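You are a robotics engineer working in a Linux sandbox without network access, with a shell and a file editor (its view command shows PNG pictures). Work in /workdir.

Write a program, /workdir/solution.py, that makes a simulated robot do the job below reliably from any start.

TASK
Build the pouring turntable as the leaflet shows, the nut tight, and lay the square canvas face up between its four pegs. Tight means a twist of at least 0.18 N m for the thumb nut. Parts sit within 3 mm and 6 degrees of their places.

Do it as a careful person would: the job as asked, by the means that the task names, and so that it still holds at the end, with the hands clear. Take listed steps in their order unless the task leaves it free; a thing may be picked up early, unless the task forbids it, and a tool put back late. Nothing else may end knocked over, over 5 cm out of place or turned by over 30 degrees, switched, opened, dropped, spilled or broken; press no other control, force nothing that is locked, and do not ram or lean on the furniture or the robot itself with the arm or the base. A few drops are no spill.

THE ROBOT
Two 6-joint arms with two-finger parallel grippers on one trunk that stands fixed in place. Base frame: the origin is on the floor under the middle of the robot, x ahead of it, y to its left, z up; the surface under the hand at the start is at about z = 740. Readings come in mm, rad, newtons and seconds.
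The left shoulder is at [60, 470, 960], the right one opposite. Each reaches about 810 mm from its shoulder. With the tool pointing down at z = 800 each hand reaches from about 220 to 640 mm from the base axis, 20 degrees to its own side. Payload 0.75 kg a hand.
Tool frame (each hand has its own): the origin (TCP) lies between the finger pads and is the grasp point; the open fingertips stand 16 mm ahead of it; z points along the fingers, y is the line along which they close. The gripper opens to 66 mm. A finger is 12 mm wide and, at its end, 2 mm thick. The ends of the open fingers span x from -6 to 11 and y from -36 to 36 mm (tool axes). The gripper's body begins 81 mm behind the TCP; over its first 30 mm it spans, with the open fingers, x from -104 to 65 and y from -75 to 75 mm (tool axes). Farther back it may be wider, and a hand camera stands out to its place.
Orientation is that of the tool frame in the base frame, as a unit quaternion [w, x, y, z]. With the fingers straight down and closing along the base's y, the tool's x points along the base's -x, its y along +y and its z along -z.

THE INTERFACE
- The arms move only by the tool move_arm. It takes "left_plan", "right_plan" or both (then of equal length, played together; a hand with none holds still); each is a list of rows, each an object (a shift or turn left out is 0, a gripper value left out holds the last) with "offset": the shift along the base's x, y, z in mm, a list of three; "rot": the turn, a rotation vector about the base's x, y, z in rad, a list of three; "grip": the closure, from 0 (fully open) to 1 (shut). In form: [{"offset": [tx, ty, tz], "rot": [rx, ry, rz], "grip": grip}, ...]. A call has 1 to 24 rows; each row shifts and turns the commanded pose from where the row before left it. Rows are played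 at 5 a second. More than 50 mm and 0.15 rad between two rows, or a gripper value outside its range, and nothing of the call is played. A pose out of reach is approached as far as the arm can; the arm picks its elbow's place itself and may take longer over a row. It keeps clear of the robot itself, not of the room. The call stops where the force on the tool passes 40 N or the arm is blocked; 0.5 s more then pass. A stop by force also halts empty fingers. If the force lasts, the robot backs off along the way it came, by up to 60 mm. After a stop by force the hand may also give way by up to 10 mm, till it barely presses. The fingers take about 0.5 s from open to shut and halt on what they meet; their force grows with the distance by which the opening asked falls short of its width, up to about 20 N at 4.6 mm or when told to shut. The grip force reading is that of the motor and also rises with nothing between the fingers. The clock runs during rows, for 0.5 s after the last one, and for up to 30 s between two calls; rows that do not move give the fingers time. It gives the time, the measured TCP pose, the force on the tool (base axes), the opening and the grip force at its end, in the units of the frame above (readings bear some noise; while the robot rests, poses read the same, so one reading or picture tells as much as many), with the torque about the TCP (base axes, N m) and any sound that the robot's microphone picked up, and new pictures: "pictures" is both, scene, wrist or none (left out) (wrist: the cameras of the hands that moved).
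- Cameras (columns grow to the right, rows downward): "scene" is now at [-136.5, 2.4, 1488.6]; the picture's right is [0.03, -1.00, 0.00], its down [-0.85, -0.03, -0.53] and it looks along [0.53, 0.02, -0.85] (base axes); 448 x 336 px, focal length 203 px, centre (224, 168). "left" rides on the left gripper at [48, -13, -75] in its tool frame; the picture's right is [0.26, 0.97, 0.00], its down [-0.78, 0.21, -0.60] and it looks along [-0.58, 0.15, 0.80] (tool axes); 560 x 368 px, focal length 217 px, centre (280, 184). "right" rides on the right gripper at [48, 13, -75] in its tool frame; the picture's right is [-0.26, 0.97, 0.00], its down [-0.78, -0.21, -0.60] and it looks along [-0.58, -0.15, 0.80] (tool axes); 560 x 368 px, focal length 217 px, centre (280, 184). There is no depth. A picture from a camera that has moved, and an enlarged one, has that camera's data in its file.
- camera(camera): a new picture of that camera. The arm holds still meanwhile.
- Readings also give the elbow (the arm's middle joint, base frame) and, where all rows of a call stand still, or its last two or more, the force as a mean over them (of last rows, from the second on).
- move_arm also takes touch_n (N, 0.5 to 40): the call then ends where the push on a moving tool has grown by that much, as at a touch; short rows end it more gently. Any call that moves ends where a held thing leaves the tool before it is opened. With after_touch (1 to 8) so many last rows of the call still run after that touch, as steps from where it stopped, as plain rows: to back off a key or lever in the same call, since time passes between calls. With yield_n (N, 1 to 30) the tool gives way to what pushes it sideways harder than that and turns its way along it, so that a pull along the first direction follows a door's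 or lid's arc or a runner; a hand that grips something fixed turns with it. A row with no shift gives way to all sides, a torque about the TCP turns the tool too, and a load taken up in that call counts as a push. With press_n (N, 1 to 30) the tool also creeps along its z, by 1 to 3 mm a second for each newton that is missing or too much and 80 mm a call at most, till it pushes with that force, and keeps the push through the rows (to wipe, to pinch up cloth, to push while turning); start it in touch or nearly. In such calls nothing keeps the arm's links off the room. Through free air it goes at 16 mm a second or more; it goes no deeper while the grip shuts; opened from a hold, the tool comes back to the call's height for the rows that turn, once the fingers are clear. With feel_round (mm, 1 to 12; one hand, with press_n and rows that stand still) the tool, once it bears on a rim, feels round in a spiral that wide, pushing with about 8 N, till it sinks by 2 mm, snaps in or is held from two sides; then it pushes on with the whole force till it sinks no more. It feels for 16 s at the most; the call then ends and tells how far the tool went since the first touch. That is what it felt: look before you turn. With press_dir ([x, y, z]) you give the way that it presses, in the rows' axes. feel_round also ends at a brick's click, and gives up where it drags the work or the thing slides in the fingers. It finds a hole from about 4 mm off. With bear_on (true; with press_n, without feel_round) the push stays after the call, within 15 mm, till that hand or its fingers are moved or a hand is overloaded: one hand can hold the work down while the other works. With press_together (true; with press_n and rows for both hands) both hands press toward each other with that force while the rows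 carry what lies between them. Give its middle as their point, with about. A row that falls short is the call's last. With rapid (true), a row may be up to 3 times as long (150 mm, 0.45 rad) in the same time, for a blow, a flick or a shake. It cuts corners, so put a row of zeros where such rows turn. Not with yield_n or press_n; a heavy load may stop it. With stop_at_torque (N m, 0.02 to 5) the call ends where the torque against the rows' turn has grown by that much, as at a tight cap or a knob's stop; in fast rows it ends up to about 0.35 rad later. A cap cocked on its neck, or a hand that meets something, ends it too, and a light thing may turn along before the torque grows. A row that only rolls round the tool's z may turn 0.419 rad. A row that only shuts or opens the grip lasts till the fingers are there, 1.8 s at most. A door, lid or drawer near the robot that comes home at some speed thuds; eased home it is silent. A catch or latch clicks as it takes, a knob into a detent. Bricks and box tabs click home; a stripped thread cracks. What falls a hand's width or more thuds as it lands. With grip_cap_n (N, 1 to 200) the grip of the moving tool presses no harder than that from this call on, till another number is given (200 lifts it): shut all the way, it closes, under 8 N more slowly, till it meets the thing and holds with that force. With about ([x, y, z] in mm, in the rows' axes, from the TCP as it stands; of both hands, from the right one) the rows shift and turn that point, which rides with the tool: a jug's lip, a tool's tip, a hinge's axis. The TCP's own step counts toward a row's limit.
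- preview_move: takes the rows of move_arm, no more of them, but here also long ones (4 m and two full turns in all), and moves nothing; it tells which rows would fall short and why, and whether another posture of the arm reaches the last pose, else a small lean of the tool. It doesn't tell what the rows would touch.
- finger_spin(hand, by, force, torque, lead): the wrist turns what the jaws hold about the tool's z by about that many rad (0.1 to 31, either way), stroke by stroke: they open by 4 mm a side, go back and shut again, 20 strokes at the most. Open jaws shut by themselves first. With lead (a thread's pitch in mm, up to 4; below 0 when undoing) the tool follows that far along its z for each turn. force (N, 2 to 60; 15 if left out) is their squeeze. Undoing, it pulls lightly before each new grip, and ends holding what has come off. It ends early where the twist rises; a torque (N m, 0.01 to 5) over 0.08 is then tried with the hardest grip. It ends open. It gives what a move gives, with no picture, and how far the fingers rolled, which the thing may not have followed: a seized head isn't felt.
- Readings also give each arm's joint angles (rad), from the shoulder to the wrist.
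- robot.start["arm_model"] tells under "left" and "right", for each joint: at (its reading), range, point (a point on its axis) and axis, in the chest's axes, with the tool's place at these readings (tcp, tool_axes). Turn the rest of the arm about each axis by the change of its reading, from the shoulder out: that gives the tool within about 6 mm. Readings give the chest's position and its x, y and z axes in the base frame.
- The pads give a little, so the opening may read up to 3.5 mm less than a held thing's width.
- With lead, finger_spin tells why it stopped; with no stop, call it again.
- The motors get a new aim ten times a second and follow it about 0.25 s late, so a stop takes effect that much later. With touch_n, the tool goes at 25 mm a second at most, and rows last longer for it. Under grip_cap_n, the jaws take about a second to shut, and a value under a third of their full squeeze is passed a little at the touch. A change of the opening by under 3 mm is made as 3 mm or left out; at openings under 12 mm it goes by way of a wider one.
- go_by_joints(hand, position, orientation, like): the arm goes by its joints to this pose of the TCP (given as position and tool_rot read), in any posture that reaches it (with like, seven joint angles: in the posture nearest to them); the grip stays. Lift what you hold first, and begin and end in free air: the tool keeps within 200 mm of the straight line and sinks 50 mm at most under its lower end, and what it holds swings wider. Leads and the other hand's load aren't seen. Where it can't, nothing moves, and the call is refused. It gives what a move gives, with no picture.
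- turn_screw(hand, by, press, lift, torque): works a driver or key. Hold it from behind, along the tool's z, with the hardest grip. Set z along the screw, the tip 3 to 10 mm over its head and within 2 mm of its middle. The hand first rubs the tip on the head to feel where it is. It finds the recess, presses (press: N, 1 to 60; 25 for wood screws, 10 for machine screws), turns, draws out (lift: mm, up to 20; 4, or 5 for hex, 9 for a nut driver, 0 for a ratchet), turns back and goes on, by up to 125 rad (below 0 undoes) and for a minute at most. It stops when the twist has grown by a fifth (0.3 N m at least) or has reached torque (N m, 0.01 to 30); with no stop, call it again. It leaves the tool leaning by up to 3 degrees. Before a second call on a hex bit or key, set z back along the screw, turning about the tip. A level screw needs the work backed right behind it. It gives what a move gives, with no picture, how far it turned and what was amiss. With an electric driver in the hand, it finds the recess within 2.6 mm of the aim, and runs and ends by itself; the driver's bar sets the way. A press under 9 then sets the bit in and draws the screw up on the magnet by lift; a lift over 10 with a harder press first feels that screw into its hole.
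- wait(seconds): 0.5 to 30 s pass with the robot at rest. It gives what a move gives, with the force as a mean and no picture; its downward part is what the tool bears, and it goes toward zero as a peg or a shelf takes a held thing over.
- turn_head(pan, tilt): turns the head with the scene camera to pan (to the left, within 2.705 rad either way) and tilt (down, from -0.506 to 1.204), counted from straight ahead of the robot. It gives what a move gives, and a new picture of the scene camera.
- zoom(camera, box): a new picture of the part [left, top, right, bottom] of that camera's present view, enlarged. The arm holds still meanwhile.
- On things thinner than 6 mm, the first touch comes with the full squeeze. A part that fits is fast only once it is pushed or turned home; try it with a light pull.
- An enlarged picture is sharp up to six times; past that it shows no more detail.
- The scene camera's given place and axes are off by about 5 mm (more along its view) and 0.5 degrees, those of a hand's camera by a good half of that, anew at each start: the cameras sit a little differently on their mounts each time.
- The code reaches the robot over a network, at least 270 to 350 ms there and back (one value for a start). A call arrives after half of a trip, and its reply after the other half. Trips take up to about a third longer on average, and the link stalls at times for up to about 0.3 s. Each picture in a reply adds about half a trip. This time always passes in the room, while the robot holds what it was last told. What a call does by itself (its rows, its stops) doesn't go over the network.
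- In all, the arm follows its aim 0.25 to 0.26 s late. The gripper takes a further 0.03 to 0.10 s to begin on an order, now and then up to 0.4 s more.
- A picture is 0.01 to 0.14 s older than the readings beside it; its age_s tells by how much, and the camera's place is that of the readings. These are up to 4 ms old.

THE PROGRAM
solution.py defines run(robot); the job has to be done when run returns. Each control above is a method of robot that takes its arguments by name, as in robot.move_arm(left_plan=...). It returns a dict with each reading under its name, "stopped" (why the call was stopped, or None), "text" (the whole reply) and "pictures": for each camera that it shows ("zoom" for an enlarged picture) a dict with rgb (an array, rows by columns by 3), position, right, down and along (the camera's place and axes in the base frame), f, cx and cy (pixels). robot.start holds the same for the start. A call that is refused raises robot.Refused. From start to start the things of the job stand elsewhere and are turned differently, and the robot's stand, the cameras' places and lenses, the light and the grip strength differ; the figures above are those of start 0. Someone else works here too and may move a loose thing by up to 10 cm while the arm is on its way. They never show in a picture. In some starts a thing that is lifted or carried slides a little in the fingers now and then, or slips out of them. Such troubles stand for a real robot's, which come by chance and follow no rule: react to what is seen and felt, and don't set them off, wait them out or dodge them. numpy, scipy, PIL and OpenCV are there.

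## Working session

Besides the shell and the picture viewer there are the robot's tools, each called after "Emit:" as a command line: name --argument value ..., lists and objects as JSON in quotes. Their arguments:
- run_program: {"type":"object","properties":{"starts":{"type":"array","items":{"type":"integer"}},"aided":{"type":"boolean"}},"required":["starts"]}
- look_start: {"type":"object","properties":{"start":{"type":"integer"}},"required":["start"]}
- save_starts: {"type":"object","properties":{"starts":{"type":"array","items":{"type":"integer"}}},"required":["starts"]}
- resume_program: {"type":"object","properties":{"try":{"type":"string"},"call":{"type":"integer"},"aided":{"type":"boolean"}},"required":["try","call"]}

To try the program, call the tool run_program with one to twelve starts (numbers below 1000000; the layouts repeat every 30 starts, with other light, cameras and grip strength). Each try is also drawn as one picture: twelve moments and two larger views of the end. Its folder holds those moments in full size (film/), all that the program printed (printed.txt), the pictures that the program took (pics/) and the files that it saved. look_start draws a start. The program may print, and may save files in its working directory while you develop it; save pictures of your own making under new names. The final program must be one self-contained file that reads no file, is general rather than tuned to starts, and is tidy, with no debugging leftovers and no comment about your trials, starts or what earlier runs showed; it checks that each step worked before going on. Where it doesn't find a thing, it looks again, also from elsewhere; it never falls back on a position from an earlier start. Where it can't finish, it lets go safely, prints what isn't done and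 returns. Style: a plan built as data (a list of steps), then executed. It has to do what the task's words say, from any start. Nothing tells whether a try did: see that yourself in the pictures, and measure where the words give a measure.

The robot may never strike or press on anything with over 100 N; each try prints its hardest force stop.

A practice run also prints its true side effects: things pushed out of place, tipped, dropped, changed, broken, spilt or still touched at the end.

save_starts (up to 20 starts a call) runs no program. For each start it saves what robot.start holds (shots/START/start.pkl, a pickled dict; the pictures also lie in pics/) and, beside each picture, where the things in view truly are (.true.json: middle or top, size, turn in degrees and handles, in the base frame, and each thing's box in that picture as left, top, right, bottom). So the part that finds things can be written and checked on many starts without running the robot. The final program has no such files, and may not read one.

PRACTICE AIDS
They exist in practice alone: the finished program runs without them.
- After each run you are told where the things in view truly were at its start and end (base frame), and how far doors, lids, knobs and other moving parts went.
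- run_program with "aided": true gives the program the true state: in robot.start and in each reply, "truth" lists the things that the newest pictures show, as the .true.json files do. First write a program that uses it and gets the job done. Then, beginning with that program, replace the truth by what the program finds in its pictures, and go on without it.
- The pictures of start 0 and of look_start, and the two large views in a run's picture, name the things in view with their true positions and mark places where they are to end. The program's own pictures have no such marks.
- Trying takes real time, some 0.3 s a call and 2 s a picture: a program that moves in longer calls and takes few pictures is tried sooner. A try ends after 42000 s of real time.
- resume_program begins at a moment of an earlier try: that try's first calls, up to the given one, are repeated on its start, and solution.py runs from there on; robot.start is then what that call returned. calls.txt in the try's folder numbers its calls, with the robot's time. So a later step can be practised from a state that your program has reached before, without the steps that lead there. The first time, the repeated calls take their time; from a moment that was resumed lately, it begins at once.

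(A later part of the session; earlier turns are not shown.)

```bash
cd /workdir && cat src/80_plans.py
```

```text
# ---------------------------------------------------------------- choosing grasps and places

@dataclass
class Grip:
    """How a kind of thing is held from above."""
    width: float
    tips: float             # how far the fingertips stay above its underside
    along: tuple = (0,)     # how far the pads may be from its middle

    @property
    def opening(self):
        return self.width + 15


GRIPS = {"bearing": Grip(35, 2), "hub": Grip(48, 9), "blue arm": Grip(30, 1.5, (0, -27, 27)),
         "pink arm": Grip(30, 1.5, (-30, 30)), "washer": Grip(24, 0.5), "nut": Grip(27, 1),
         "peg": Grip(28, 14), "canvas": Grip(17, 0)}
UPRIGHT, LEANS = (0,), (0, 0.15, -0.15, 0.3, -0.3, 0.45, -0.45, 0.6, -0.6)
ALL_ROUND = [turn_z(a) for a in np.arange(24) * math.pi / 12]
QUARTER_TURNS, HALF_TURNS = ALL_ROUND[::6], ALL_ROUND[::12]
BRACE_GAP, CANVAS_LIFT = 54.0, 55.0
BARELY = 10.0       # the strain of a pose that will only just do, and is not planned for


@dataclass
class Seat:
    """Where a thing goes, with heights over that place."""
    base: Thing | None
    place: np.ndarray
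    depth: float = 0.0      # where it begins to go in
    home: float = 2.0       # from where it would slide home by itself
    drop: float = 0.5       # where it is let go
    turns: list = field(default_factory=lambda: ALL_ROUND)
    push: float = 0.0       # the force that a tight fit takes
    give: np.ndarray = field(default_factory=pose)      # how the seat gives way under that push

    @property
    def pose(self):
        return self.place if self.base is None else self.base.pose @ self.place

    def miss(self, thing):
        return apply(inverse(self.pose), thing.pose[:3, 3])

    def twist(self, thing):
        """How far a thing is turned from the nearest of the turns in which it belongs here."""
        return abs(wrap(heading(inverse(self.pose) @ thing.pose), 2 * math.pi / len(self.turns)))


@dataclass
class Move:
    """A way to take a thing to its seat."""
    cost: float
    hand: Hand
    thing: Thing
    hold: np.ndarray        # the tool in the thing's frame


def holds(thing, leans, deeper=0.0):
    """The tool's poses on a thing, but for turns about its axis, each with what its lean costs."""
    grip = GRIPS[thing.name]
    for along, lean in itertools.product(grip.along, leans):
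        height = grip.tips - deeper + 4 * math.cos(lean) + 5 * abs(math.sin(lean))
        yield 2 * abs(lean) + 0.15 * (abs(along) - abs(grip.along[0])), tool_pose((along, 0, height), 0, lean)


def lean_of(hold):
    return math.pi - tilt(hold)


def turns_on(thing, source):
    """The turns about a thing's axis with which the fingers can shut on it at the pose source."""
    if thing.shape.period:
        return HALF_TURNS
    if math.sin(tilt(source)) > 0.4:
        return [turn_z(math.atan2(source[2, 1], source[2, 0])) @ turn for turn in HALF_TURNS]
    return ALL_ROUND


def strain(hand, room, cloud, T, heights=(1.5, 40), since=None):
    """How hard it is for a hand to work between two heights over this pose; infinite if it cannot.

    since is the posture that it comes from with a load, if that matters.
    """
    low, high = (hand.joints_for(shift(z=z) @ T) for z in heights)
    if low is None or high is None:
        return math.inf
    margin = min(hand.kinematics.margin(low), hand.kinematics.margin(high))
    spare = room.clearance(hand, low, cloud)
    if spare < -2:
        return math.inf
    swing = 0 if since is None else abs(low[3] - since[3])
    return (4 * max(0, 0.45 - margin) + 0.3 * max(0, 4 - spare) + 0.05 * abs(low[5]) + 1.5 * max(0, swing - 2)
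            + 2 * min(hand.mishaps_near(T), 2) + BARELY * (spare < 0.5 or margin < 0.08))


def easiest(hand, room, cloud, base, turns, hold, *how):
    """The turn of a hold about a base that strains a hand least, after that strain."""
    return min(((strain(hand, room, cloud, base @ turn @ hold, *how), turn) for turn in turns), key=lambda o: o[0])


def plan_put(hand, thing, hold, seat, since=None):
    """The turn in which a thing that is held thus goes into a seat most easily, after its strain."""
    return easiest(hand, Room(hand.world, [thing]), hand.cloud(GRIPS[thing.name].opening), seat.pose, seat.turns, hold,
                   (seat.drop + 3, seat.depth + 30), since)


def turns_beside(thing, hold):
    """The turns with which the fingers can shut on a thing that the other hand has by this hold."""
    if thing.shape.period:
        return HALF_TURNS
    return [turn_z(math.atan2(hold[1, 1], hold[0, 1]) + aside) @ turn for turn in HALF_TURNS for aside in (0, 0.2, -0.2)]


def plan_move(bench, thing, source, seat, leans=LEANS, turns=None, limit=BARELY):
    """The easiest way to take a thing from the pose source to a seat; None if there is none."""
    room = Room(bench.world, [] if np.allclose(source, thing.pose) else [thing])
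    best = Move(limit, None, None, None)
    for hand in bench.free_hands():
        cloud = hand.cloud(GRIPS[thing.name].opening)
        for cost, hold in holds(thing, leans, 3.5 * bench.is_on_rib(source)):
            if cost < best.cost:
                taking, turn = easiest(hand, room, cloud, source, turns or turns_on(thing, source), hold)
                taking += 30 * max(0, lean_of(source @ turn @ hold) - 0.62)
                if cost + taking < best.cost:
                    cost += taking + plan_put(hand, thing, hold, seat)[0]
                    if cost < best.cost:
                        best = Move(cost, hand, thing, turn @ hold)
    return best if best.hand else None


def plan_meeting(bench, giver, thing, hold, seat, leans):
    """Where a hand holds a tipped part upright for the other one to take: the cost and the part's pose."""
    room, cloud = Room(bench.world, [thing]), giver.cloud(GRIPS[thing.name].opening)
    places = [shift(x, y, z) @ turn for x in (330, 420) for y in (-90, 0, 90) for z in (910, 960, 1010, 1060)
              for turn in ALL_ROUND[::2]]
    costs = [strain(giver, room, cloud, T @ hold, (-25, 25)) + (T[2, 3] - 910) / 100
             + max(0, (T @ hold)[1, 2] * giver.sign) * 5 for T in places]
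    true_joints, makes_way = giver.arm.q, giver.gripper.makes_way
    try:
        giver.gripper.makes_way = False
        for n in np.argsort(costs)[:12]:
            if costs[n] < BARELY:
                giver.arm.q = giver.joints_for(places[n] @ hold)
                if move := plan_move(bench, thing, places[n], seat, leans, turns_beside(thing, hold)):
                    return costs[n] + move.cost, places[n]
    finally:
        giver.arm.q, giver.gripper.makes_way = true_joints, makes_way
    return math.inf, None


def plan_righting(bench, thing, seat, leans):
    """The way to lift a part that lies tipped, so that it can be passed to the other hand; None if there is none."""
    room, moves = Room(bench.world), []
    for hand, slant, side in itertools.product(bench.hands, (0, 0.3, -0.3, 0.6, -0.6), (1, -1)):
        lean = tilt(thing.pose) + slant
        hold = tool_pose((22 * side * bool(thing.shape.period), 0, thing.shape.middle - (lean > 2.4)), 0, side * lean)
        cost, turn = easiest(hand, room, hand.cloud(GRIPS[thing.name].opening), thing.pose,
                             turns_on(thing, thing.pose), hold)
        if 1.4 < lean < 2.9 and cost < BARELY and lean_of(thing.pose @ turn @ hold) < 0.7:
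            moves.append(Move(cost + abs(slant) + 2 * abs(lean - 1.8), hand, thing, turn @ hold))
    return next((move for move in sorted(moves, key=lambda move: move.cost)
                 if plan_meeting(bench, move.hand, thing, move.hold, seat, leans)[1] is not None), None)


def edge_hold(aside, yaw, roll, pitch=0.0, lift=0.0):
    """The tool on the canvas, with a finger on each face, pointing in from one side."""
    return shift(68, aside, 8.5 + lift) @ turn_z(yaw) @ turn_y(-math.pi / 2 - pitch) @ turn_z(roll)


def plan_canvas_move(bench, seat):
    """The way to take the canvas to its seat, and the tool's pose on it before the fingers shut.

    The hand points downward at first, since its body would otherwise meet the table.
    """
    canvas, room = bench["canvas"], Room(bench.world)
    best, best_start = Move(math.inf, None, None, None), None
    for hand, aside, share, roll in itertools.product(bench.hands, (-58, -48, -38, 38, 48, 58), (1, 0.5, 0),
                                                      (-math.pi / 2, math.pi / 2)):
        yaw, cloud = share * math.atan2(aside, 68), hand.cloud(hand.OPEN)
        hold = edge_hold(aside, yaw, roll)
        if plan_put(hand, canvas, hold, seat)[0] >= best.cost:
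            continue
        for turn in QUARTER_TURNS:
            lifted = hand.joints_for(shift(z=CANVAS_LIFT) @ canvas.pose @ turn @ hold)
            if lifted is None:
                continue
            putting = 0.6 * (1 - share) + abs(aside) / 100 + plan_put(hand, canvas, hold, seat, lifted)[0]
            for pitch in (0.05, 0.3, 0.4, 0.5) if putting < best.cost else ():
                start = turn @ edge_hold(aside, yaw, roll, pitch, min(45 * pitch, 20 - 20 * pitch))
                poses = (canvas.pose @ start, backed_off(canvas.pose @ start))
                cost = putting + 2 * pitch + sum(strain(hand, room, cloud, T, (0, 40)) for T in poses)
                if cost < best.cost:
                    best, best_start = Move(cost, hand, canvas, turn @ hold), start
    if best_start is None:
        raise Trouble("the canvas cannot be brought to its place")
    return best, best_start


def plan_brace(bench, hand):
    """How a hand keeps the turntable from turning, clear of the other hand: the cost, the cross arm and the hold on it."""
    room, cloud, plans = Room(bench.world), hand.cloud(BRACE_GAP), [(math.inf, None, None)]
    over_foot = inverse(bench["foot"].pose)
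    for name, turn, lean, yaw in itertools.product(("blue arm", "pink arm"), HALF_TURNS, (0.7, 0.8, 0.9, 1.0, 1.15),
                                                   (0, 0.25, -0.25)):
        hold = turn @ tool_pose((88, 0, 6), yaw, lean)
        T = bench[name].pose @ hold
        spare = min(solid.distance(apply(over_foot @ T, cloud[0])).min() for solid in SHAPES["spinning hand"].solids)
        if spare > 8:
            plans.append((strain(hand, room, cloud, T) + abs(yaw) + 0.05 * max(0, 30 - spare), bench[name], hold))
    return min(plans, key=lambda plan: plan[0])


def plan_tightening(bench):
    """Shares out the work on the nut: the move of the hand that turns it, and the brace of the other."""
    nut, plans = bench["nut"], []
    (_, hold), = holds(nut, UPRIGHT)
    for hand in bench.hands:
        turning, turn = easiest(hand, Room(bench.world), hand.cloud(GRIPS["nut"].opening), nut.pose, ALL_ROUND, hold)
        bracing, *brace = plan_brace(bench, bench.other(hand))
        plans.append((Move(turning + bracing, hand, nut, turn @ hold), brace))
    move, brace = min(plans, key=lambda plan: plan[0].cost)
    if math.isinf(move.cost):
        raise Trouble("the turntable cannot be held still")
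    return move, brace


def plan_view(bench, hands, things, distance):
    """The hand, and its pose, whose camera sees these things best from that far."""
    middle = np.mean([apply(thing.pose, (0, 0, thing.shape.height)) for thing in things], 0)
    room, plans = Room(bench.world), []
    for hand, turn, lean in itertools.product(hands, ALL_ROUND[::2], (0, 0.3, -0.3, 0.6, -0.6)):
        T = turn @ turn_y(math.pi + lean) @ hand.camera.local
        T = pose(T[:3, :3], middle - distance * T[:3, :3] @ (0, -0.4, 0.92)) @ inverse(hand.camera.local)
        cost = strain(hand, room, hand.cloud(hand.OPEN), T, (-12, 12))
        if cost < BARELY:
            true_joints, hand.arm.q = hand.arm.q, hand.joints_for(T)
            seen = np.mean([bench.world.outline(hand.camera.wide, thing)[2] for thing in things])
            hand.arm.q = true_joints
            plans.append((cost + 0.5 * abs(lean) - 3 * seen, hand, T))
    if not plans:
        raise Trouble(f"the {things[0].name} cannot be looked at")
    return min(plans, key=lambda plan: plan[0])[1:]


def free_seats(bench, thing, near):
    """Places on the bare table for a thing, the roomiest and nearest first."""
    room, turn = Room(bench.world, [thing]), turn_z(math.pi / 2 * bool(thing.shape.period))
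    places = [shift(x, y, TABLE) @ turn for x in range(260, 540, 30) for y in range(-420, 421, 30)]
    spares = [min(room.distances(footprint(thing, T)).min(), apart(T, bench["foot"].pose) - 110) for T in places]
    ranked = sorted((apart(T, near) - 5 * min(spare, 45), n) for n, (T, spare) in enumerate(zip(places, spares))
                    if spare > 15)
    return [Seat(None, places[n], drop=4 if thing.name == "washer" else 0.5, home=5 if thing.name == "washer" else 2,
                 turns=HALF_TURNS if thing.shape.period else ALL_ROUND) for _, n in ranked]


def awkwardness(bench, place):
    """How hard it would be to build on a foot that stands at this place."""
    left, right = (hand.reach_to(place) for hand in bench.hands)
    return 6 * max(0, right - 560) + 3 * max(0, left - 620) + 20 * max(0, min(left, right) - 565)


def plan_shove(bench):
    """How to slide the foot by its hub to a better place: the hand, its hold and the way; None to leave it."""
    foot, hub = bench["foot"], bench["hub"]
    room = Room(bench.world, [thing for thing in bench.stock if thing.root is foot])
    start, options = foot.pose[:3, 3], []
    pegs = [peg.pose for peg in bench.all("peg") if peg.parent is None]
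    crowding = lambda place: 3 * max(0, 150 - min([apart(place, peg) for peg in pegs] + [150]))
    as_it_is = awkwardness(bench, start) + crowding(start) + 10 * max(0, 283 - start[0])
    for x, y in itertools.product(range(290, 500, 10), range(-140, 121, 10)):
        way = np.array([x - start[0], y - start[1], 0])
        cost = 130 + 0.4 * np.linalg.norm(way) + awkwardness(bench, (x, y)) + crowding((x, y))
        if cost < as_it_is:
            spare = room.distances(np.linspace(start, start + way, 12) + (0, 0, 8), 130.0) - 70
            cost += 3 * max(0, 30 - spare[-1]) + 6 * max(0, min(15, spare[0]) - spare.min())
            if spare.min() > min(6, spare[0] - 1) and cost < as_it_is:
                options.append((cost, way))
    for _, way in sorted(options, key=lambda option: option[0]):
        plans = []
        for hand, (cost, hold), side in itertools.product(bench.hands, holds(hub, LEANS), (-1, 1)):
            T = pose(t=hub.pose[:3, 3]) @ turn_z(math.atan2(way[1], way[0]) + side * math.pi / 2) @ hold
            cloud = hand.cloud(GRIPS["hub"].opening)
            cost += sum(strain(hand, room, cloud, pose(t=share * way) @ T) for share in (0, 0.5, 1))
            plans.append((cost, hand, inverse(hub.pose) @ T))
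        cost, hand, hold = min(plans, key=lambda plan: plan[0])
        if cost < 6:
            return hand, hold, way
    return None


def plan_drag(bench, arm, seat):
    """How to draw a cross arm to a free place by a fingertip in its middle hole: hand, hold and way, or None."""
    room, corner = Room(bench.world, [arm]), np.array([-2.5, 0, 16])
    hole = apply(arm.pose, (0, 0, 7))
    hole[2] += 7 * ((arm.name == "pink arm") == (tilt(arm.pose) < 1))
    spare = lambda way: min(room.distances(footprint(arm, pose(t=share * way) @ arm.pose)).min() for share in (0.5, 1))
    ends = (262, 272, 282, 295) if hole[0] < 262 else [x for x in hole[0] + (0, 30, -30, 60, -60, -90) if 262 <= x < 520]
    ways = [np.array([x - hole[0], y, 0]) for x in ends for y in (0, -25, 25, -50, 50, -75, 75, -100, -130)]
    best, plan = math.inf, None
    for way in (way for way in ways if way.any() and spare(way) > 2):
        pulling = np.linalg.norm(way) / 20 - 0.3 * min(spare(way), 22)
        short = way * (1 - 6 / np.linalg.norm(way))
        if pulling < best and tilt(arm.pose) < 1 and not plan_move(bench, arm, pose(t=short) @ arm.pose, seat):
            pulling += BARELY
        for hand, lean, yaw in itertools.product(bench.hands, (0.4, 0.5, 0.6, 0.3), (0, 0.3, -0.3, 0.6, -0.6, 1.2, -1.2)):
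            cost = pulling + abs(yaw) + max(lean - 0.4, 10 * (0.4 - lean))
            if cost < best:
                T = pose(t=hole) @ turn_z(yaw) @ shift(1.2, 0, -2.5) @ turn_y(math.pi + lean) @ pose(t=-corner)
                cost += sum(strain(hand, room, hand.cloud(0), pose(t=share * way) @ T) for share in (0, 0.5, 1))
                if cost < best:
                    best, plan = cost, (hand, inverse(arm.pose) @ T, way)
    return plan
```

```bash
cd /workdir && cat src/60_hand.py src/20_arm.py
```

```text
# ---------------------------------------------------------------- cameras and hands

PAD = np.array([1.8, 0.0, 12.0])    # the middle of the pads' gripping part, in the tool's frame
LIGHT_PRESS = {"press_n": 3, "press_dir": [0, 0, -1]}


class Camera(Frame):
    """A camera, a little off its given mount."""

    SLACK = [4, 4, 1, 0.01, 0.01, 0.02]     # how far a fit to one of its pictures may be off

    def __init__(self, world, robot, name, parent, local, spread):
        super().__init__(world, parent, local, spread)
        self.robot, self.name, self.gains = robot, name, np.ones(3)
        self.wide = View(robot.start["pictures"][name], self)

    def frame_points(self, points, border):
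        """The part of the picture that holds these points."""
        pixels, size = self.wide.project(apply(inverse(self.pose), points)), self.wide.size
        low, high = np.clip(pixels.min(0) - border, 0, size), np.clip(pixels.max(0) + border, 0, size)
        extent = size * min(0.999, max(0.25, *((high - low) / size)))
        corner = np.clip((low + high - extent) / 2, 0, size - extent - 1e-3)
        return np.r_[corner, corner + extent]

    def shoot(self, part=None):
        if part is None:
            reply = self.robot.camera(camera=self.name)
        else:
            reply = self.robot.zoom(camera=self.name, box=part.tolist())
        picture = next(iter(reply["pictures"].values()))
        self.note(camera_pose(picture))
        view = View(picture, self)
        if self.world.balance(view):
            self.gains = view.gains
        view.gains = self.gains
        return view

    def note(self, given):
        """Takes over the pose that the robot gives with a picture."""
        self.parent.local = given


class HandCamera(Camera):
    """It is placed by the arm's own readings, which are steadier than the pose given with a picture."""

    SLACK = [0] * 6

    def __init__(self, world, robot, arm, tool):
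        self.arm, self.last = arm, arm.q
        mount = inverse(arm.kinematics.tool(arm.q)) @ camera_pose(robot.start["pictures"][arm.side])
        super().__init__(world, robot, arm.side, tool, mount, [3, 3, 3, 0.007, 0.007, 0.007])

    def note(self, given):
        self.world.fade(self.parent, Hand.PLAY, math.exp(-0.03 - np.linalg.norm(self.arm.q - self.last) / 3))
        self.last = self.arm.q


class Hand:
    """An arm with its gripper and camera, handled by the poses that it truly takes."""

    PLAY = [1, 1, 1, 0.003, 0.003, 0.003]    # what the arm's calibration leaves unexplained
    OPEN = 66.0

    def __init__(self, world, robot, side):
        self.world, self.side, self.sign = world, side, 1 if side == "left" else -1
        self.arm = Arm(robot, side)
        self.kinematics = self.arm.kinematics
        self.flange = Flange(world, self.arm)
        self.tool = Frame(world, self.flange, np.eye(4), self.PLAY)
        self.camera = HandCamera(world, robot, self.arm, self.tool)
        self.gripper = Thing(world, "gripper", gripper_shape(self.arm.gap), self.tool)
        self.body, self.squeezing = body_points(side), False
        self.held = self.hold = None
        self.mishaps = []       # the poses in which something went wrong

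    def true_pose(self, q):
        return pose(t=self.flange.local[:3]) @ self.kinematics.tool(q + self.flange.local[3:]) @ self.tool.local

    def joints_for(self, T):
        """The joint readings at which the tool truly has this pose; None if it cannot."""
        q = self.kinematics.solve(pose(t=-self.flange.local[:3]) @ T @ inverse(self.tool.local))
        if q is None:
            return None
        q = q - self.flange.local[3:]
        return q if self.kinematics.margin(q) > 0.02 else None

    def joints_toward(self, T):
        """As joints_for, but drawn in toward the shoulder as far as is needed."""
        inward = -turn_z(self.bearing_of(T))[:3, 0]
        for pull in range(0, 200, 10):
            q = self.joints_for(pose(t=pull * inward) @ T)
            if q is not None:
                return q
        return None

    def bearing_of(self, T):
        """The direction from the shoulder to a pose, seen from above."""
        x, y = T[:2, 3] - self.kinematics.shoulder[:2]
        return math.atan2(y, x)

    def reach_to(self, T):
        return apart(T, self.kinematics.shoulder)

    def mishaps_near(self, T):
        steps = (step_between(T, other) for other in self.mishaps)
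        return sum(np.linalg.norm(step[:3]) < 50 and np.linalg.norm(step[3:]) < 0.4 for step in steps)

    def cloud(self, gap, load=None):
        """Points on the hand and its load in the tool's frame, each with the room that it needs."""
        points = np.vstack([finger_points(gap), self.body])
        margins = np.minimum(1.2 + 0.07 * (16 - points[:, 2]), 10)
        if load is not None:
            carried = apply(load.local, shape_points(load.shape))
            points, margins = np.vstack([points, carried]), np.r_[margins, np.full(len(carried), 2.0)]
        return points, margins

    def set_gap(self, gap):
        self.squeezing = gap == 0
        if abs(gap - self.arm.gap) > 1:
            self.arm.play([{"grip": float(np.clip(1 - gap / self.OPEN, 0, 1))}, {}])
            self.gripper.shape = gripper_shape(self.arm.gap)

    def follow(self, path, speed=35.0, gap=None, **options):
        """Goes through these joint angles, and makes sure that nothing stopped it."""
        if gap is not None:
            self.set_gap(gap)
        stopped = self.arm.drive(path, speed, **options)
        if stopped:
            raise Trouble(f"the {self.side} hand was stopped: {stopped}")

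    def go(self, goal, speed=12.0, **options):
        """Goes straight to a pose."""
        step = step_between(self.tool.pose, goal)
        count = math.ceil(max(np.linalg.norm(step[:3]) / 20, np.linalg.norm(step[3:]) / 0.1, 1))
        path = [self.joints_toward(stepped(self.tool.pose, share * step)) for share in np.arange(1, count + 1) / count]
        if any(q is None for q in path):
            raise Trouble(f"the {self.side} hand does not reach there")
        self.follow(path, speed, **options)

    def rise(self, height):
        self.go(shift(z=height) @ self.tool.pose)

    def withdraw(self):
        """Takes a hand that is down among the things out: up with a load, else back along its fingers."""
        T = self.tool.pose
        if T[2, 3] < TABLE + 150:
            goal = shift(z=45) @ T if self.held else backed_off(T) if T[2, 2] > -0.6 else T @ shift(z=-50)
            self.nudge(goal[:3, 3] - T[:3, 3])

    def nudge(self, move, turn=(0, 0, 0), speed=8.0):
        """Shifts and turns the tool a little."""
        q = self.arm.q + self.flange.local[3:]
        J = self.kinematics.jacobian(q, self.kinematics.tool(q)[:3, 3])
        weights = np.array([1, 1, 1, 200, 200, 200])
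        change = np.linalg.solve((J.T * weights ** 2) @ J + 9 * np.eye(6), (J.T * weights ** 2) @ np.r_[move, turn])
        self.follow([self.arm.q + change], speed)

    def trim(self, move, sink=0.0):
        """Shifts the fingertips sideways by the wrist alone, which sticks least, while the arm sinks."""
        axis, move = self.tool.pose[:3, 2], np.clip(move[:2], -8, 8)
        move = np.r_[move, -(move @ axis[:2]) / axis[2]]
        stopped = self.arm.play([{"offset": (move - (0, 0, sink)).tolist(),
                                  "rot": (np.cross(axis, move) / Kinematics.HAND).tolist()}])
        if stopped:
            raise Trouble(f"the {self.side} hand was stopped: {stopped}")

    def roll(self, angle, **options):
        """Rolls the last joint alone to this angle; gives the reason if it was stopped."""
        axis = self.arm.command(self.arm.q + self.arm.lead)[:3, 2]
        count = math.ceil(abs(angle - self.arm.q[5]) / 0.14) or 1
        return self.arm.play([{"rot": ((angle - self.arm.q[5]) / count * axis).tolist()}] * count, **options)

    def touch_down(self):
        """Brings the fingertips lightly onto what is just under them."""
        self.arm.play([{}] * 6, **LIGHT_PRESS)

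    def feel_in(self):
        """Feels round for the hole under the held thing."""
        self.arm.play([{}], feel_round=3, **LIGHT_PRESS)
        self.arm.relax()

    def push(self, goal, force):
        """Goes to a pose, pushes there with this force and eases off; gives how far it stayed above the pose."""
        q = self.joints_for(goal)
        if q is None:
            raise Trouble(f"the {self.side} hand cannot push there")
        self.follow([q] + [q + self.arm.lead_for(q, force, PAD)] * 5, speed=4)
        short = self.tool.pose[2, 3] - goal[2, 3]
        dlog('   push', step_between(goal, self.tool.pose)[:3], self.arm.force)
        self.arm.relax()
        return short

    def haul(self, goal):
        """Goes to a pose against a drag, leading by as much as that takes."""
        self.go(goal, speed=8)
        for _ in range(4):
            short = step_between(self.tool.pose, goal)[:3] * (1, 1, 0)
            if np.linalg.norm(short) < 8 or np.linalg.norm(self.arm.force) > 26:
                return
            way = short / np.linalg.norm(short)
            lead = self.arm.lead_for(self.arm.q, min(8, 0.3 * np.linalg.norm(short)) * way, PAD)
            dlog('   haul', short, self.arm.force)
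            self.arm.play(self.arm.rows([self.arm.q + self.arm.lead, self.arm.q + self.arm.lead + lead], 6))

    def hover(self, goal, within=2.5):
        """Corrects the tool's pose with the whole arm, ending on a way down."""
        for _ in range(3):
            error = step_between(self.tool.pose, goal)
            if math.hypot(*error[:2]) < within and -3 < error[2] < 2 and np.linalg.norm(error[3:]) < 0.02:
                return
            self.nudge(error[:3] * 0.9, error[3:])

    def settle(self, goal, within=0.8):
        """Brings the tool down to a goal that is near; gives the shift that is left."""
        for _ in range(8):
            error = step_between(self.tool.pose, goal)[:3]
            if math.hypot(*error[:2]) < within and error[2] > -0.9:
                break
            self.trim(0.85 * error, np.clip(-0.8 * error[2], 0, 4))
        return step_between(self.tool.pose, goal)[:3]

# ---------------------------------------------------------------- arms

class Kinematics:
    """One arm as the robot's own model has it."""

    JOINTS = [0, 1, 3, 4, 5, 6]
    AXES = [2, 1, 1, 2, 1, 2]
    CRANK, UPPER, FOREARM, HAND = 59.55, 300.0, 299.9, 199.8

    def __init__(self, start, side):
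        model = start["arm_model"][side]
        self.shoulder = np.array(model["point"][1]) + start["chest position"]
        self.signs = np.array([-1, 1, 1, -1, 1, -1]) if side == "left" else np.ones(6)
        self.low, self.high = np.array(model["range"])[self.JOINTS].T

    def frames(self, q):
        """The frame of each joint, and last that of the tool."""
        turret = pose(t=self.shoulder) @ turn_z(q[0])
        upper = turret @ turn_y(q[1])
        elbow = upper @ shift(self.CRANK, 0, self.UPPER) @ turn_y(q[2])
        forearm = elbow @ shift(z=self.FOREARM) @ turn_z(q[3])
        wrist = forearm @ turn_y(q[4])
        flange = wrist @ turn_z(q[5])
        return [turret, upper, elbow, forearm, wrist, flange, flange @ shift(z=self.HAND)]

    def tool(self, q):
        return self.frames(q)[-1]

    def jacobian(self, q, origin=(0, 0, 0)):
        frames = np.array(self.frames(q)[:6])
        axes = frames[np.arange(6), :3, self.AXES]
        return np.vstack([np.cross(frames[:, :3, 3] - origin, axes).T, axes.T])

    def solve(self, T):
        """Joint angles for a tool pose, with the elbow up and the wrist not flipped; None if too far."""
        x, y, z = T[:3, 3] - self.HAND * T[:3, 2] - self.shoulder
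        upper, crank = math.hypot(self.CRANK, self.UPPER), math.atan2(self.CRANK, self.UPPER)
        cosine = (x * x + y * y + z * z - upper ** 2 - self.FOREARM ** 2) / (2 * upper * self.FOREARM)
        if abs(cosine) > 1:
            return None
        bend = math.acos(cosine)
        q0, q2 = math.atan2(y, x), bend + crank
        q1 = (math.atan2(math.hypot(x, y), z) - crank
              - math.atan2(self.FOREARM * math.sin(bend), upper + self.FOREARM * cosine))
        M = (turn_z(q0) @ turn_y(q1 + q2)).T @ T
        return np.array([q0, q1, q2, math.atan2(M[1, 2], M[0, 2]), tilt(M), math.atan2(M[2, 1], -M[2, 0])])

    def margin(self, q):
        """How far the joints stay from their ends, and the elbow and the wrist from being straight."""
        return min((q - self.low).min(), (self.high - q).min(), q[2] - 0.4, q[4] - 0.2)

    def refine(self, q, T):
        """The coarse joint readings, sharpened by the tool's pose."""
        weights = np.array([20, 20, 20, 1500, 1500, 1500.0])
        here = self.tool(q)
        J = self.jacobian(q, here[:3, 3]) * weights[:, None]
        return q + np.linalg.solve(J.T @ J + 1000.0 ** 2 * np.eye(6), J.T @ (step_between(here, T) * weights))


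class Arm:
    """Drives one arm in its joints, allowing for how far each soft joint trails its command."""

    GIVE = np.array([6.3, 6.3, 6.3, 15, 15, 15]) * 1e-3                             # rad per N m
    BAND = np.array([[-3, -16, -7, 0, 0, 0], [3, 7, 4.5, 0, 0, 0]]) * 1e-3          # the lead that overcomes friction
    SAG, SAG_AT = 5.4, (0, 0, -126)     # the weight that the motors leave to the joints' springs, and where on the tool

    def __init__(self, robot, side):
        self.robot, self.side = robot, side
        self.kinematics = Kinematics(robot.start, side)
        self.read(robot.start)

    def read(self, reply):
        get = lambda name: reply[f"{self.side}_{name}"]
        joints = np.array(get("joint angles"))[Kinematics.JOINTS] * self.kinematics.signs
        self.q = self.kinematics.refine(joints, pose(from_quaternion(get("tool_rot")), get("position")))
        self.gap = get("finger_gap")
        self.force, self.torque = np.array(get("force")), np.array(get("torque"))
        wrist = self.kinematics.frames(self.q)[4][:3, 3]
        self.lead = -self.GIVE * (self.kinematics.jacobian(self.q, wrist).T @ np.r_[self.force / 1000, self.torque])

    @property
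    def twist(self):
        """The torque with which the last joint turns the tool clockwise, with that joint's friction."""
        return -self.torque @ self.kinematics.tool(self.q)[:3, 2]

    def lead_for(self, q, force, at):
        """The lead with which the arm pushes with this force at a point of the tool."""
        return self.GIVE * (np.asarray(force) / 1000 @ self.kinematics.jacobian(q, apply(self.kinematics.tool(q), at))[:3])

    def command(self, q):
        """The pose to command for these joint angles."""
        return self.kinematics.tool(q + self.lead_for(q, (0, 0, self.SAG), self.SAG_AT))

    def rows(self, path, speed):
        """Rows through the joint angles in path, each of speed mm at most."""
        rows = []
        for a, b in itertools.pairwise(path):
            count, excess = 0, max(np.abs(b - a).max() / 0.1, 1)
            while excess >= 1:
                count = math.ceil(max(count, 1) * excess)
                steps = np.array([step_between(*pair)
                                  for pair in itertools.pairwise(map(self.command, np.linspace(a, b, count + 1)))])
                excess = (np.linalg.norm(steps.reshape(-1, 2, 3), axis=2) / (speed, 0.12)).max() - 0.15
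            rows += [{"offset": step[:3].tolist(), "rot": step[3:].tolist()} for step in steps]
        return rows

    def play(self, rows, **options):
        """Plays rows; gives the reason if they were stopped."""
        for first in range(0, len(rows), 24):
            reply = self.robot.move_arm(**{f"{self.side}_plan": rows[first:first + 24]}, **options)
            self.read(reply)
            if reply["stopped"]:
                return reply["stopped"]
        return None

    def drive(self, path, speed=35.0, **options):
        """Goes through the joint angles in path."""
        before, lead = self.q, np.clip(self.lead, *self.BAND)
        aims = [before + self.lead]
        for q in path:
            lead = np.where(np.abs(q - before) > 0.0015, np.where(q < before, *self.BAND), lead)
            aims.append(q + lead)
            before = q
        return self.play(self.rows(aims, speed), **options)

    def relax(self):
        """Takes the commanded pose back till the arm pushes on nothing."""
        for _ in range(3):
            self.play(self.rows([self.q + 0.65 * self.lead, self.q], 15.0))
            if np.abs(self.lead[:3]).max() < 0.006:
                break
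```

```bash
cd /workdir && cat dev/t27.py; echo ------; cat dev/replay.py; echo -----; cat dev/build.sh; echo ----; cat dev/main.py; echo ----; cat dev/rec.py | head -80; ls runs | tail -30
```

```text
import sys,pickle,glob,numpy as np
for f in ['10_geometry','20_arm','40_vision']: exec(open(f'/workdir/src/{f}.py').read())
np.set_printoptions(linewidth=220,suppress=True,precision=1)
log=pickle.load(open('/workdir/runs/049_start34/log.pkl','rb'));start=pickle.load(open('/workdir/runs/048_start34/log.pkl','rb'))[0][2]
side='right';K=Kinematics(start,side)
Traw=lambda r:pose(from_quaternion(r[side+'_tool_rot']),r[side+'_position'])
Q=lambda r:np.array(r[side+'_joint angles'])[K.JOINTS]*K.signs
m=inverse(K.tool(Q(start)))@camera_pose(start['pictures'][side]);s=np.array([1,1,1,1e3,1e3,1e3]);last=start
for i,(n,kw,r) in enumerate(log[1:],1):
    if side+'_position' in r:
        last=r;print(i,'read',Traw(r)[:3,3],'r-fk',step_between(K.tool(Q(r)),Traw(r))*s,end=' ' if log[min(i+1,len(log)-1)][0] in('zoom','camera') else '\n')
    if n in('camera','zoom') and kw['camera']==side:
        C=camera_pose(next(iter(r['pictures'].values())))@inverse(m)
        print('  cam-read',step_between(Traw(last),C)*s)
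------
"""exact replay: M=load(run) gives the module dict of that run's solution; play(M,run,upto) runs it till call upto."""
import sys,pickle,glob,os,numpy as np
from PIL import Image
class Stop(BaseException): pass
class Replay:
    class Refused(Exception): pass
    def __init__(s,run,upto=10**9):
        s.dir=os.path.abspath(f'/workdir/runs/{run}');s.log=pickle.load(open(s.dir+'/log.pkl','rb'));s.i=0;s.upto=upto;s.start=s.log[0][2]
    def pic(s,i):
        k=sum(len(r.get('pictures') or ()) for _,_,r in s.log[1:i])
        f=sorted((f for f in glob.glob(f'{s.dir}/pics/*.png') if '/000_' not in f),key=lambda f:int(f.split('/')[-1].split('_')[0]))
        return np.array(Image.open(f[k]).convert('RGB'))
    def __getattr__(s,name):
        def f(**kw):
            s.i+=1
            if s.i>s.upto or s.i>=len(s.log): raise Stop
            n,k,r=s.log[s.i];assert n==name,(s.i,n,name)
            r=dict(r);r['pictures']={c:dict(p,rgb=s.pic(s.i)) for c,p in r.get('pictures',{}).items()}
            return r
        return f
def load(run):
    M={'__name__':'sol'};import types;m=types.ModuleType('sol');sys.modules['sol']=m;M=m.__dict__
    exec(open(f'/workdir/runs/{run}/solution.py').read(),M);M['OVERLAY']=False;M['Rec'].save=lambda s:None
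    init=M['Builder'].__init__
    def keep(s,*a): init(s,*a);M['B']=s
    M['Builder'].__init__=keep
    return M
def play(M,run,upto=10**9):
    try: M['run'](Replay(run,upto))
    except Stop: pass
    return M['B']
-----
#!/bin/bash
# build.sh "extra python" [experiment file]
cd /workdir; cat src/*.py dev/rec.py dev/ckpt.py dev/main.py $2 > solution.py; echo "$1" >> solution.py; python3 -c "import solution" && python3 -m pyflakes solution.py 2>/dev/null | head
----
_run=run
RESUME=None;EXPERIMENT=None;UPTO=99
def run(robot):
    import traceback,glob
    global CALL0
    robot=Rec(robot);t0=_time.process_time()
    try:
        first=0
        if RESUME:
            file,=glob.glob('/workdir/runs/%s/state_%d_%s.pkl'%(RESUME+('*',))[:3]);first=int(file[:-4].split('_')[-1]);CALL0=RESUME[1]
            loaded=ckpt_load(robot,file);Builder.__init__=lambda s,r:s.__dict__.update(loaded.__dict__)
        PLAN[:]=PLAN[first:UPTO]
        EXPERIMENT(Builder(robot)) if EXPERIMENT else _run(robot)
    except Exception as e:
        dlog(traceback.format_exc());print('CRASH',repr(e))
    finally: print('cpu %.0f'%(_time.process_time()-t0));robot.save()
----

# ---- development recorder
import pickle as _pickle, time as _time
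np.set_printoptions(linewidth=200,suppress=True,precision=2)
LOG=[]
def dlog(*a): LOG.append(' '.join(str(x) for x in a))
NAMES={'spindle foot':'foot','square blank canvas':'canvas','blue cross arm':'blue arm','pink cross arm':'pink arm','peg block':'peg block','washer board':'washer board','turntable hub':'hub','thrust bearing':'bearing','canvas peg':'peg','steel washer':'washer','thumb nut':'nut','canvas stand block':'stand'}
class Rec:
    def __init__(s,robot):
        s._r=robot; s.start=robot.start; s.Refused=robot.Refused; s.log=[('start',{},robot.start)]; s.truth=[]; s.pics=0
        global REC; REC=s
    def __getattr__(s,name):
        def f(**kw):
            r=getattr(s._r,name)(**kw)
            if r.get('pictures'): s.truth=r.get('truth') or []; s.pics+=1
            s.log.append((name,kw,{k:(v if k!='pictures' else {c:{a:b for a,b in p.items() if a!='rgb'} for c,p in v.items()}) for k,v in r.items()}))
            if r.get('stopped'): dlog(f'#{len(s.log)-1} STOPPED',r['stopped'])
            return r
        return f
    def save(s):
        _pickle.dump(s.log,open('log.pkl','wb'));open('log.txt','w').write('\n'.join(LOG)+'\n')
def _err(th):
    tr=REC.truth
    if isinstance(tr,dict): tr=tr.get('things',[])
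    c=apply(th.pose,[0,0,th.shape.height/2])
    d=[c-np.array(t['centre']) for t in tr if NAMES.get(t['name'])==th.name]
    if not d: return ''
    return '(%.1f,%.1f,%.1f)'%tuple(min(d,key=np.linalg.norm))
_study=Bench.study
def study(self,view,wanted=()):
    m=_study(self,view,wanted)
    dlog(f'#{len(REC.log)-1} pic{REC.pics} {view.camera.name}:',', '.join(f"{'*' if t in wanted else ''}{t.name}{'' if x else '!'} {x.score:.2f}/{x.surprise:.1f}{_err(t) if t in wanted or t.name=='foot' else ''}" for t,x in m.items() if t in wanted or (x.seen and (not x or x.surprise>3 or t.name=='foot'))))
    if OVERLAY: overlay(self.world,view,f'ov{REC.pics:03d}.jpg')
    return m
Bench.study=study
_discover=Bench.discover
def discover(self,views,thing):
    _discover(self,views,thing)
    dlog('  discover',thing.name,thing.pose[:3,3].round() if thing.known else None,_err(thing) if thing.known else '')
Bench.discover=discover
OVERLAY=True
def overlay(w,view,file):
    im=view.rgb.astype(np.uint8).copy()
    for t in w.things:
        if not t.known or not t.shape.edges: continue
        P,T,seen=w.outline(view,t)
        if len(P)<2: continue
        u,n,_,_=w.linearise(view,inverse(view.camera.pose)@t.pose,P,T);d,ww=view.nearest_edges(u,n,1.2)
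        for a,b in zip(u,ww): cv2.circle(im,(int(round(a[0])),int(round(a[1]))),0,(0,255,0) if b>.25 else (255,0,0),-1)
    cv2.imwrite(file,im[...,::-1],[cv2.IMWRITE_JPEG_QUALITY,95,cv2.IMWRITE_JPEG_SAMPLING_FACTOR,cv2.IMWRITE_JPEG_SAMPLING_FACTOR_444])
def tr(*names):
    t=REC.truth
    if isinstance(t,dict): t=t.get('things',[])
    return ' '.join(f"{NAMES.get(x['name'])}:{[round(c) for c in x['centre']]} y{x['yaw']:.0f} t{x.get('tilt',0)}" for x in t if NAMES.get(x['name']) in names)
HYPO=[]
_discover2=Bench.discover
def discover2(self,views,thing):
    HYPO.clear();_discover2(self,views,thing)
    if thing.shape.rests:
        groups={}
        for n,m,g,l,z,T in HYPO:
            if T is not None:
                k=(round(z-TABLE),0 if l else round(tilt(T)/0.75))
                if m>groups.get(k,(0,))[0]: groups[k]=(m,g,T)
        LOG[-1]+=' '+' '.join(f'{k}:{m:.2f}{"" if g else "!"}' for k,(m,g,T) in groups.items())
Bench.discover=discover2
046_start13
046_start14
046_start15
046_start9
047_start12
047_start16
047_start17
047_start18
047_start19
047_start3
048_start16
048_start19
048_start34
048_start35
048_start36
048_start37
048_start38
048_start41
049_start34
050_start34
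051_start16
051_start19
051_start35
051_start36
051_start39
051_start40
051_start42
051_start43
052_start39
053_start40
```

```bash
cd /workdir && cut -c1-220 runs/053_start40/log.txt | head -70; cat dev/ckpt.py; cat dev/sum.sh
```

```text
== put the blue arm on the stud blue arm
#3 pic1 right: foot 0.57/1.8(-4.4,1.1,0.3)
  merit 0.78 tilt 180
  discover blue arm [ 387. -102.  754.] (-4.7,0.7,0.0) (0, 0):0.78 (0, 1):0.38
drag right [60. 25.  0.]
#8 pic3 right: foot 0.69/0.6(-4.6,1.3,0.3), *blue arm 0.87/2.6(-4.5,0.1,0.1)
#11 pic4 right: foot 0.53/1.0(-4.6,1.3,0.4), *blue arm 0.85/0.9(-4.4,0.0,0.0)
   left [0.32 0.15 0.36]
#19 pic5 right: foot 0.55/1.2(-5.1,1.0,0.4), hub 0.56/3.5, *blue arm 0.87/1.5(-4.2,-0.2,0.0)
drag right [-30. -25.   0.]
#21 pic6 right: foot 0.55/1.4(-5.0,1.1,0.4), *blue arm 0.86/1.1(-3.9,-0.1,-0.0)
#26 pic7 right: foot 0.38/1.7(-5.0,1.1,0.4), *blue arm 0.83/0.6(-3.9,-0.1,-0.0)
   left [-0.24 -0.35  0.03]
#37 pic8 right: foot 0.68/0.7(-5.1,1.1,0.4), *blue arm 0.86/0.9(-4.5,-0.6,-0.0)
drag right [30. 25.  0.]
#39 pic9 right: foot 0.67/0.7(-5.1,1.1,0.4), *blue arm 0.87/1.1(-4.4,-0.5,-0.0)
#43 pic10 right: foot 0.52/1.0(-5.1,1.1,0.4), *blue arm 0.84/0.9(-4.4,-0.6,-0.1)
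   left [-0.21  0.43 -0.48]
#51 pic11 right: foot 0.51/1.0(-5.0,1.1,0.4), *blue arm 0.86/1.1(-3.8,0.1,-0.1)
move blue arm right 3.28 lean 2.84
#55 pic12 right: foot 0.51/1.9(-5.2,1.2,0.4), *blue arm 0.80/1.0(-4.1,0.2,-0.1)
#59 pic13 right: foot 0.52/1.2(-5.1,1.2,0.4), *blue arm 0.72/0.8(-4.2,0.2,-0.2)
   left [ 0.29 -0.7   1.64]
#70 pic14 right: foot 0.65/1.3(-5.1,1.1,0.4), *blue arm 0.67/1.5(-4.4,-0.2,-0.5)
pass [ 420.    0. 1060.] [ 0.79  1.05  1.2   2.94  2.   -2.5 ] 4.04
#76 pic15 left: pink arm! 0.29/0.3, *blue arm 0.81/1.7(-4.3,0.1,0.8)
#79 pic16 left: pink arm! 0.30/1.8, *blue arm 0.81/1.6(-5.1,1.0,1.4)
   left [-0.42  0.13  3.  ]
!! TROUBLE no free way for the right hand
== recover
#100 pic20 scene: 
#100 pic20 scene: foot 0.76/1.4(-4.8,1.1,0.4)
#100 pic20 scene: foot 0.63/0.5(-4.7,1.1,0.4)
  discover leaflet None 
== put the blue arm on the stud blue arm
#103 pic21 left: *foot 0.82/0.8(-4.7,1.0,0.4), *hub! 0.00/0.0(-4.7,1.0,0.5), *blue arm 0.72/1.9(-4.9,1.1,1.4)
#107 pic22 left: *foot 0.83/0.8(-4.6,0.9,0.4), *hub! 0.00/0.0(-4.6,1.0,0.5), *blue arm 0.75/1.3(-4.3,0.3,0.7)
   lower 2 | 23.2 e1.7 F2 | 19.6 e1.1 F2 | 17.9 e0.7 F2 | 15.9 e1.6 F3 | 10.6 e1.0 F2 | 7.5 e1.1 F4 | 1.2 e0.2 F4 | 1.1 e0.7 F4 | 1.0 e0.6 F6
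#120 pic23 left: *foot 0.86/0.8(-4.5,0.7,0.4), *hub 0.76/0.2(-4.6,0.8,-0.5), *blue arm 0.81/0.4(-4.5,0.8,0.7)
   miss [0.42 0.78 0.68]
#124 pic24 left: *foot 0.77/0.5(-4.5,0.7,0.5), *hub 0.69/1.0(-4.6,0.7,0.5)
#125 pic25 left: foot 0.72/0.4(-4.4,0.7,0.5), *blue arm 0.77/0.5(-4.1,0.4,0.2)
   gauge blue arm [0.75 0.75 0.75 0.73 0.62 0.6  0.6  0.47 0.38] [-0.04  0.19  0.01] (-4.8,-0.0,0.0)
== put the pink arm across it pink arm
move pink arm right 1.13 lean 0.15
#129 pic26 right: foot 0.53/1.0(-4.4,0.7,0.5), *pink arm 0.83/0.3(-5.2,-0.2,-0.2)
#133 pic27 right: foot 0.39/0.7(-4.4,0.7,0.5), *pink arm 0.77/0.9(-5.2,-0.3,-0.2)
   left [ 0.26 -0.16  0.85]
#141 pic28 right: *foot! 0.00/0.0(-4.3,0.6,0.5), *blue arm 0.86/1.7(-4.5,-0.3,0.0), *pink arm 0.78/1.0(-4.4,-0.1,0.1)
#144 pic29 right: *foot 0.72/0.3(-4.2,0.5,0.5), *blue arm 0.85/1.1(-4.5,-0.3,0.1), *pink arm 0.81/0.7(-4.5,-0.1,0.5)
   lower 3 | 14.6 e0.5 F1 | 13.6 e0.8 F2 | 12.2 e1.6 F3 | 8.6 e0.9 F2 | 6.4 e0.9 F5 | 5.6 e1.0 F9
   felt [-1.09  1.56  2.84]
   lower 3 | 2.9 e1.9 F1 | 2.8 e1.4 F4 | 2.6 e1.0 F8
#164 pic30 right: *foot! 0.00/0.0(-4.3,0.4,0.5), *blue arm 0.84/3.0(-4.7,0.4,-0.9), *pink arm 0.83/1.3(-4.2,0.7,0.2)
   miss [ 0.45 -0.26  9.22]
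#166 pic31 right: *foot 0.74/0.7(-4.3,0.5,0.5), *blue arm 0.86/3.2(-4.6,-0.1,0.1), *pink arm 0.81/0.3(-4.0,-0.3,0.2)
#169 pic32 right: *foot! 0.00/0.0(-4.3,0.5,0.5), *blue arm 0.84/0.9(-4.6,-0.1,0.1), *pink arm 0.81/0.4(-4.3,-0.1,0.3)
   lower 1 | 17.2 e1.3 F1 | 14.2 e1.6 F3 | 13.8 e1.4 F4 | 8.1 e0.3 F2 | 5.7 e1.2 F5 | 4.2 e1.2 F10
   felt [-1.08  1.23  3.15]
   lower 1 | 3.2 e1.4 F2 | 3.2 e1.0 F5
#183 pic33 right: hub! 0.19/1.6, *foot! 0.00/0.0(-4.2,0.4,0.5), *blue arm 0.78/4.3(-4.6,0.7,-0.9), *pink arm 0.83/1.5(-4.2,0.3,-1.2)
   miss [-0.04  0.05  8.83]
#185 pic34 right: *foot! 0.00/0.0(-4.3,0.5,0.5), *blue arm 0.87/3.9(-3.7,-0.1,0.1), *pink arm 0.81/0.9(-3.6,0.2,-0.3)
#188 pic35 right: *foot! 0.00/0.0(-4.3,0.5,0.5), *blue arm 0.85/1.1(-3.6,-0.1,0.1), *pink arm 0.84/0.2(-3.5,0.2,-0.1)
   lower 1 | 16.4 e1.9 F1 | 15.5 e1.0 F3 | 15.3 e2.1 F4
#196 STOPPED stopped in row 1 (right hand): it sank and bears again, or is held from two sides; the commanded pose is now the measured one
   felt [ 0.17 -2.18  5.78]
   lower 1 | 5.1 e2.4 F6
#200 pic36 right: *foot! 0.00/0.0(-4.2,0.2,0.5), *blue arm 0.67/5.6(-5.4,1.3,0.1), *pink arm 0.84/0.6(-4.7,1.4,0.1)
#203 pic37 right: *foot! 0.00/0.0(-4.1,0.3,0.5), *blue arm 0.84/1.9(-5.3,1.4,0.1), *pink arm 0.82/0.2(-5.0,1.5,0.2)

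# ---- checkpoints
def _ckpt_classes(): return {v:k for k,v in globals().items() if isinstance(v,type) and v.__module__==Builder.__module__}
def ckpt_save(builder,file):
    classes=_ckpt_classes();shapes={id(v):k for k,v in SHAPES.items()}
    class P(_pickle.Pickler):
        def persistent_id(s,o):
            if o is builder.robot: return ('robot','')
            if isinstance(o,type) and o in classes: return ('cls',classes[o])
            if id(o) in shapes: return ('shape',shapes[id(o)])
            if isinstance(o,np.ndarray) and o.size>300000: return ('none','')
            if isinstance(o,View) and o is getattr(builder.bench,'view',None): return ('none','')
    with open(file,'wb') as f: P(f).dump(builder)
def ckpt_load(robot,file):
    class U(_pickle.Unpickler):
        def persistent_load(s,p): return {'robot':lambda:robot,'cls':lambda:globals()[p[1]],'shape':lambda:SHAPES[p[1]],'none':lambda:None}[p[0]]()
    with open(file,'rb') as f: return U(f).load()
CKPT_DIR='.';CALL0=0
_carry_out=Step.carry_out
def carry_out(self,builder):
    ckpt_save(builder,f'{CKPT_DIR}/state_{CALL0+len(REC.log)-1}_{PLAN0.index(self)}.pkl');_carry_out(self,builder)
PLAN0=[type('I',(),{'s':s,'__eq__':lambda a,b:a.s is b})() for s in PLAN]
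Step.carry_out=carry_out
_ckpt_load=ckpt_load
def ckpt_load(robot,file):
    B=_ckpt_load(robot,file);b=B.bench
    for k,v in dict(leads=[],decoys=[],doubted={t:True for t in b.stock if t.name in DOUBT}).items(): b.__dict__.setdefault(k,v)
    for h in b.hands: h.__dict__.setdefault('mishaps',[])
    return B
DOUBT=()
#!/bin/bash
# sum.sh run : steps with troubles
for d in /workdir/runs/$1_start*; do echo "## $(basename $d): strokes $(grep -c '   stroke' $d/log.txt), press downs $(grep -c '^press down' $d/log.txt), felt $(grep -c '   felt' $d/log.txt)"
awk '/^== / && !/recover/{s=substr($0,4,40)} /^#[0-9]+/{c=$1} /TROUBLE|Error/{print "  " c " [" s "] " $0} /STOPPED/ && !/sank|twist|torque/{print "  " substr($0,1,110)} /^(relay|drag|shove)/{print "  " c " " $0}' $d/log.txt | cut -c1-190 | uniq | head -${2:-14}; done
```

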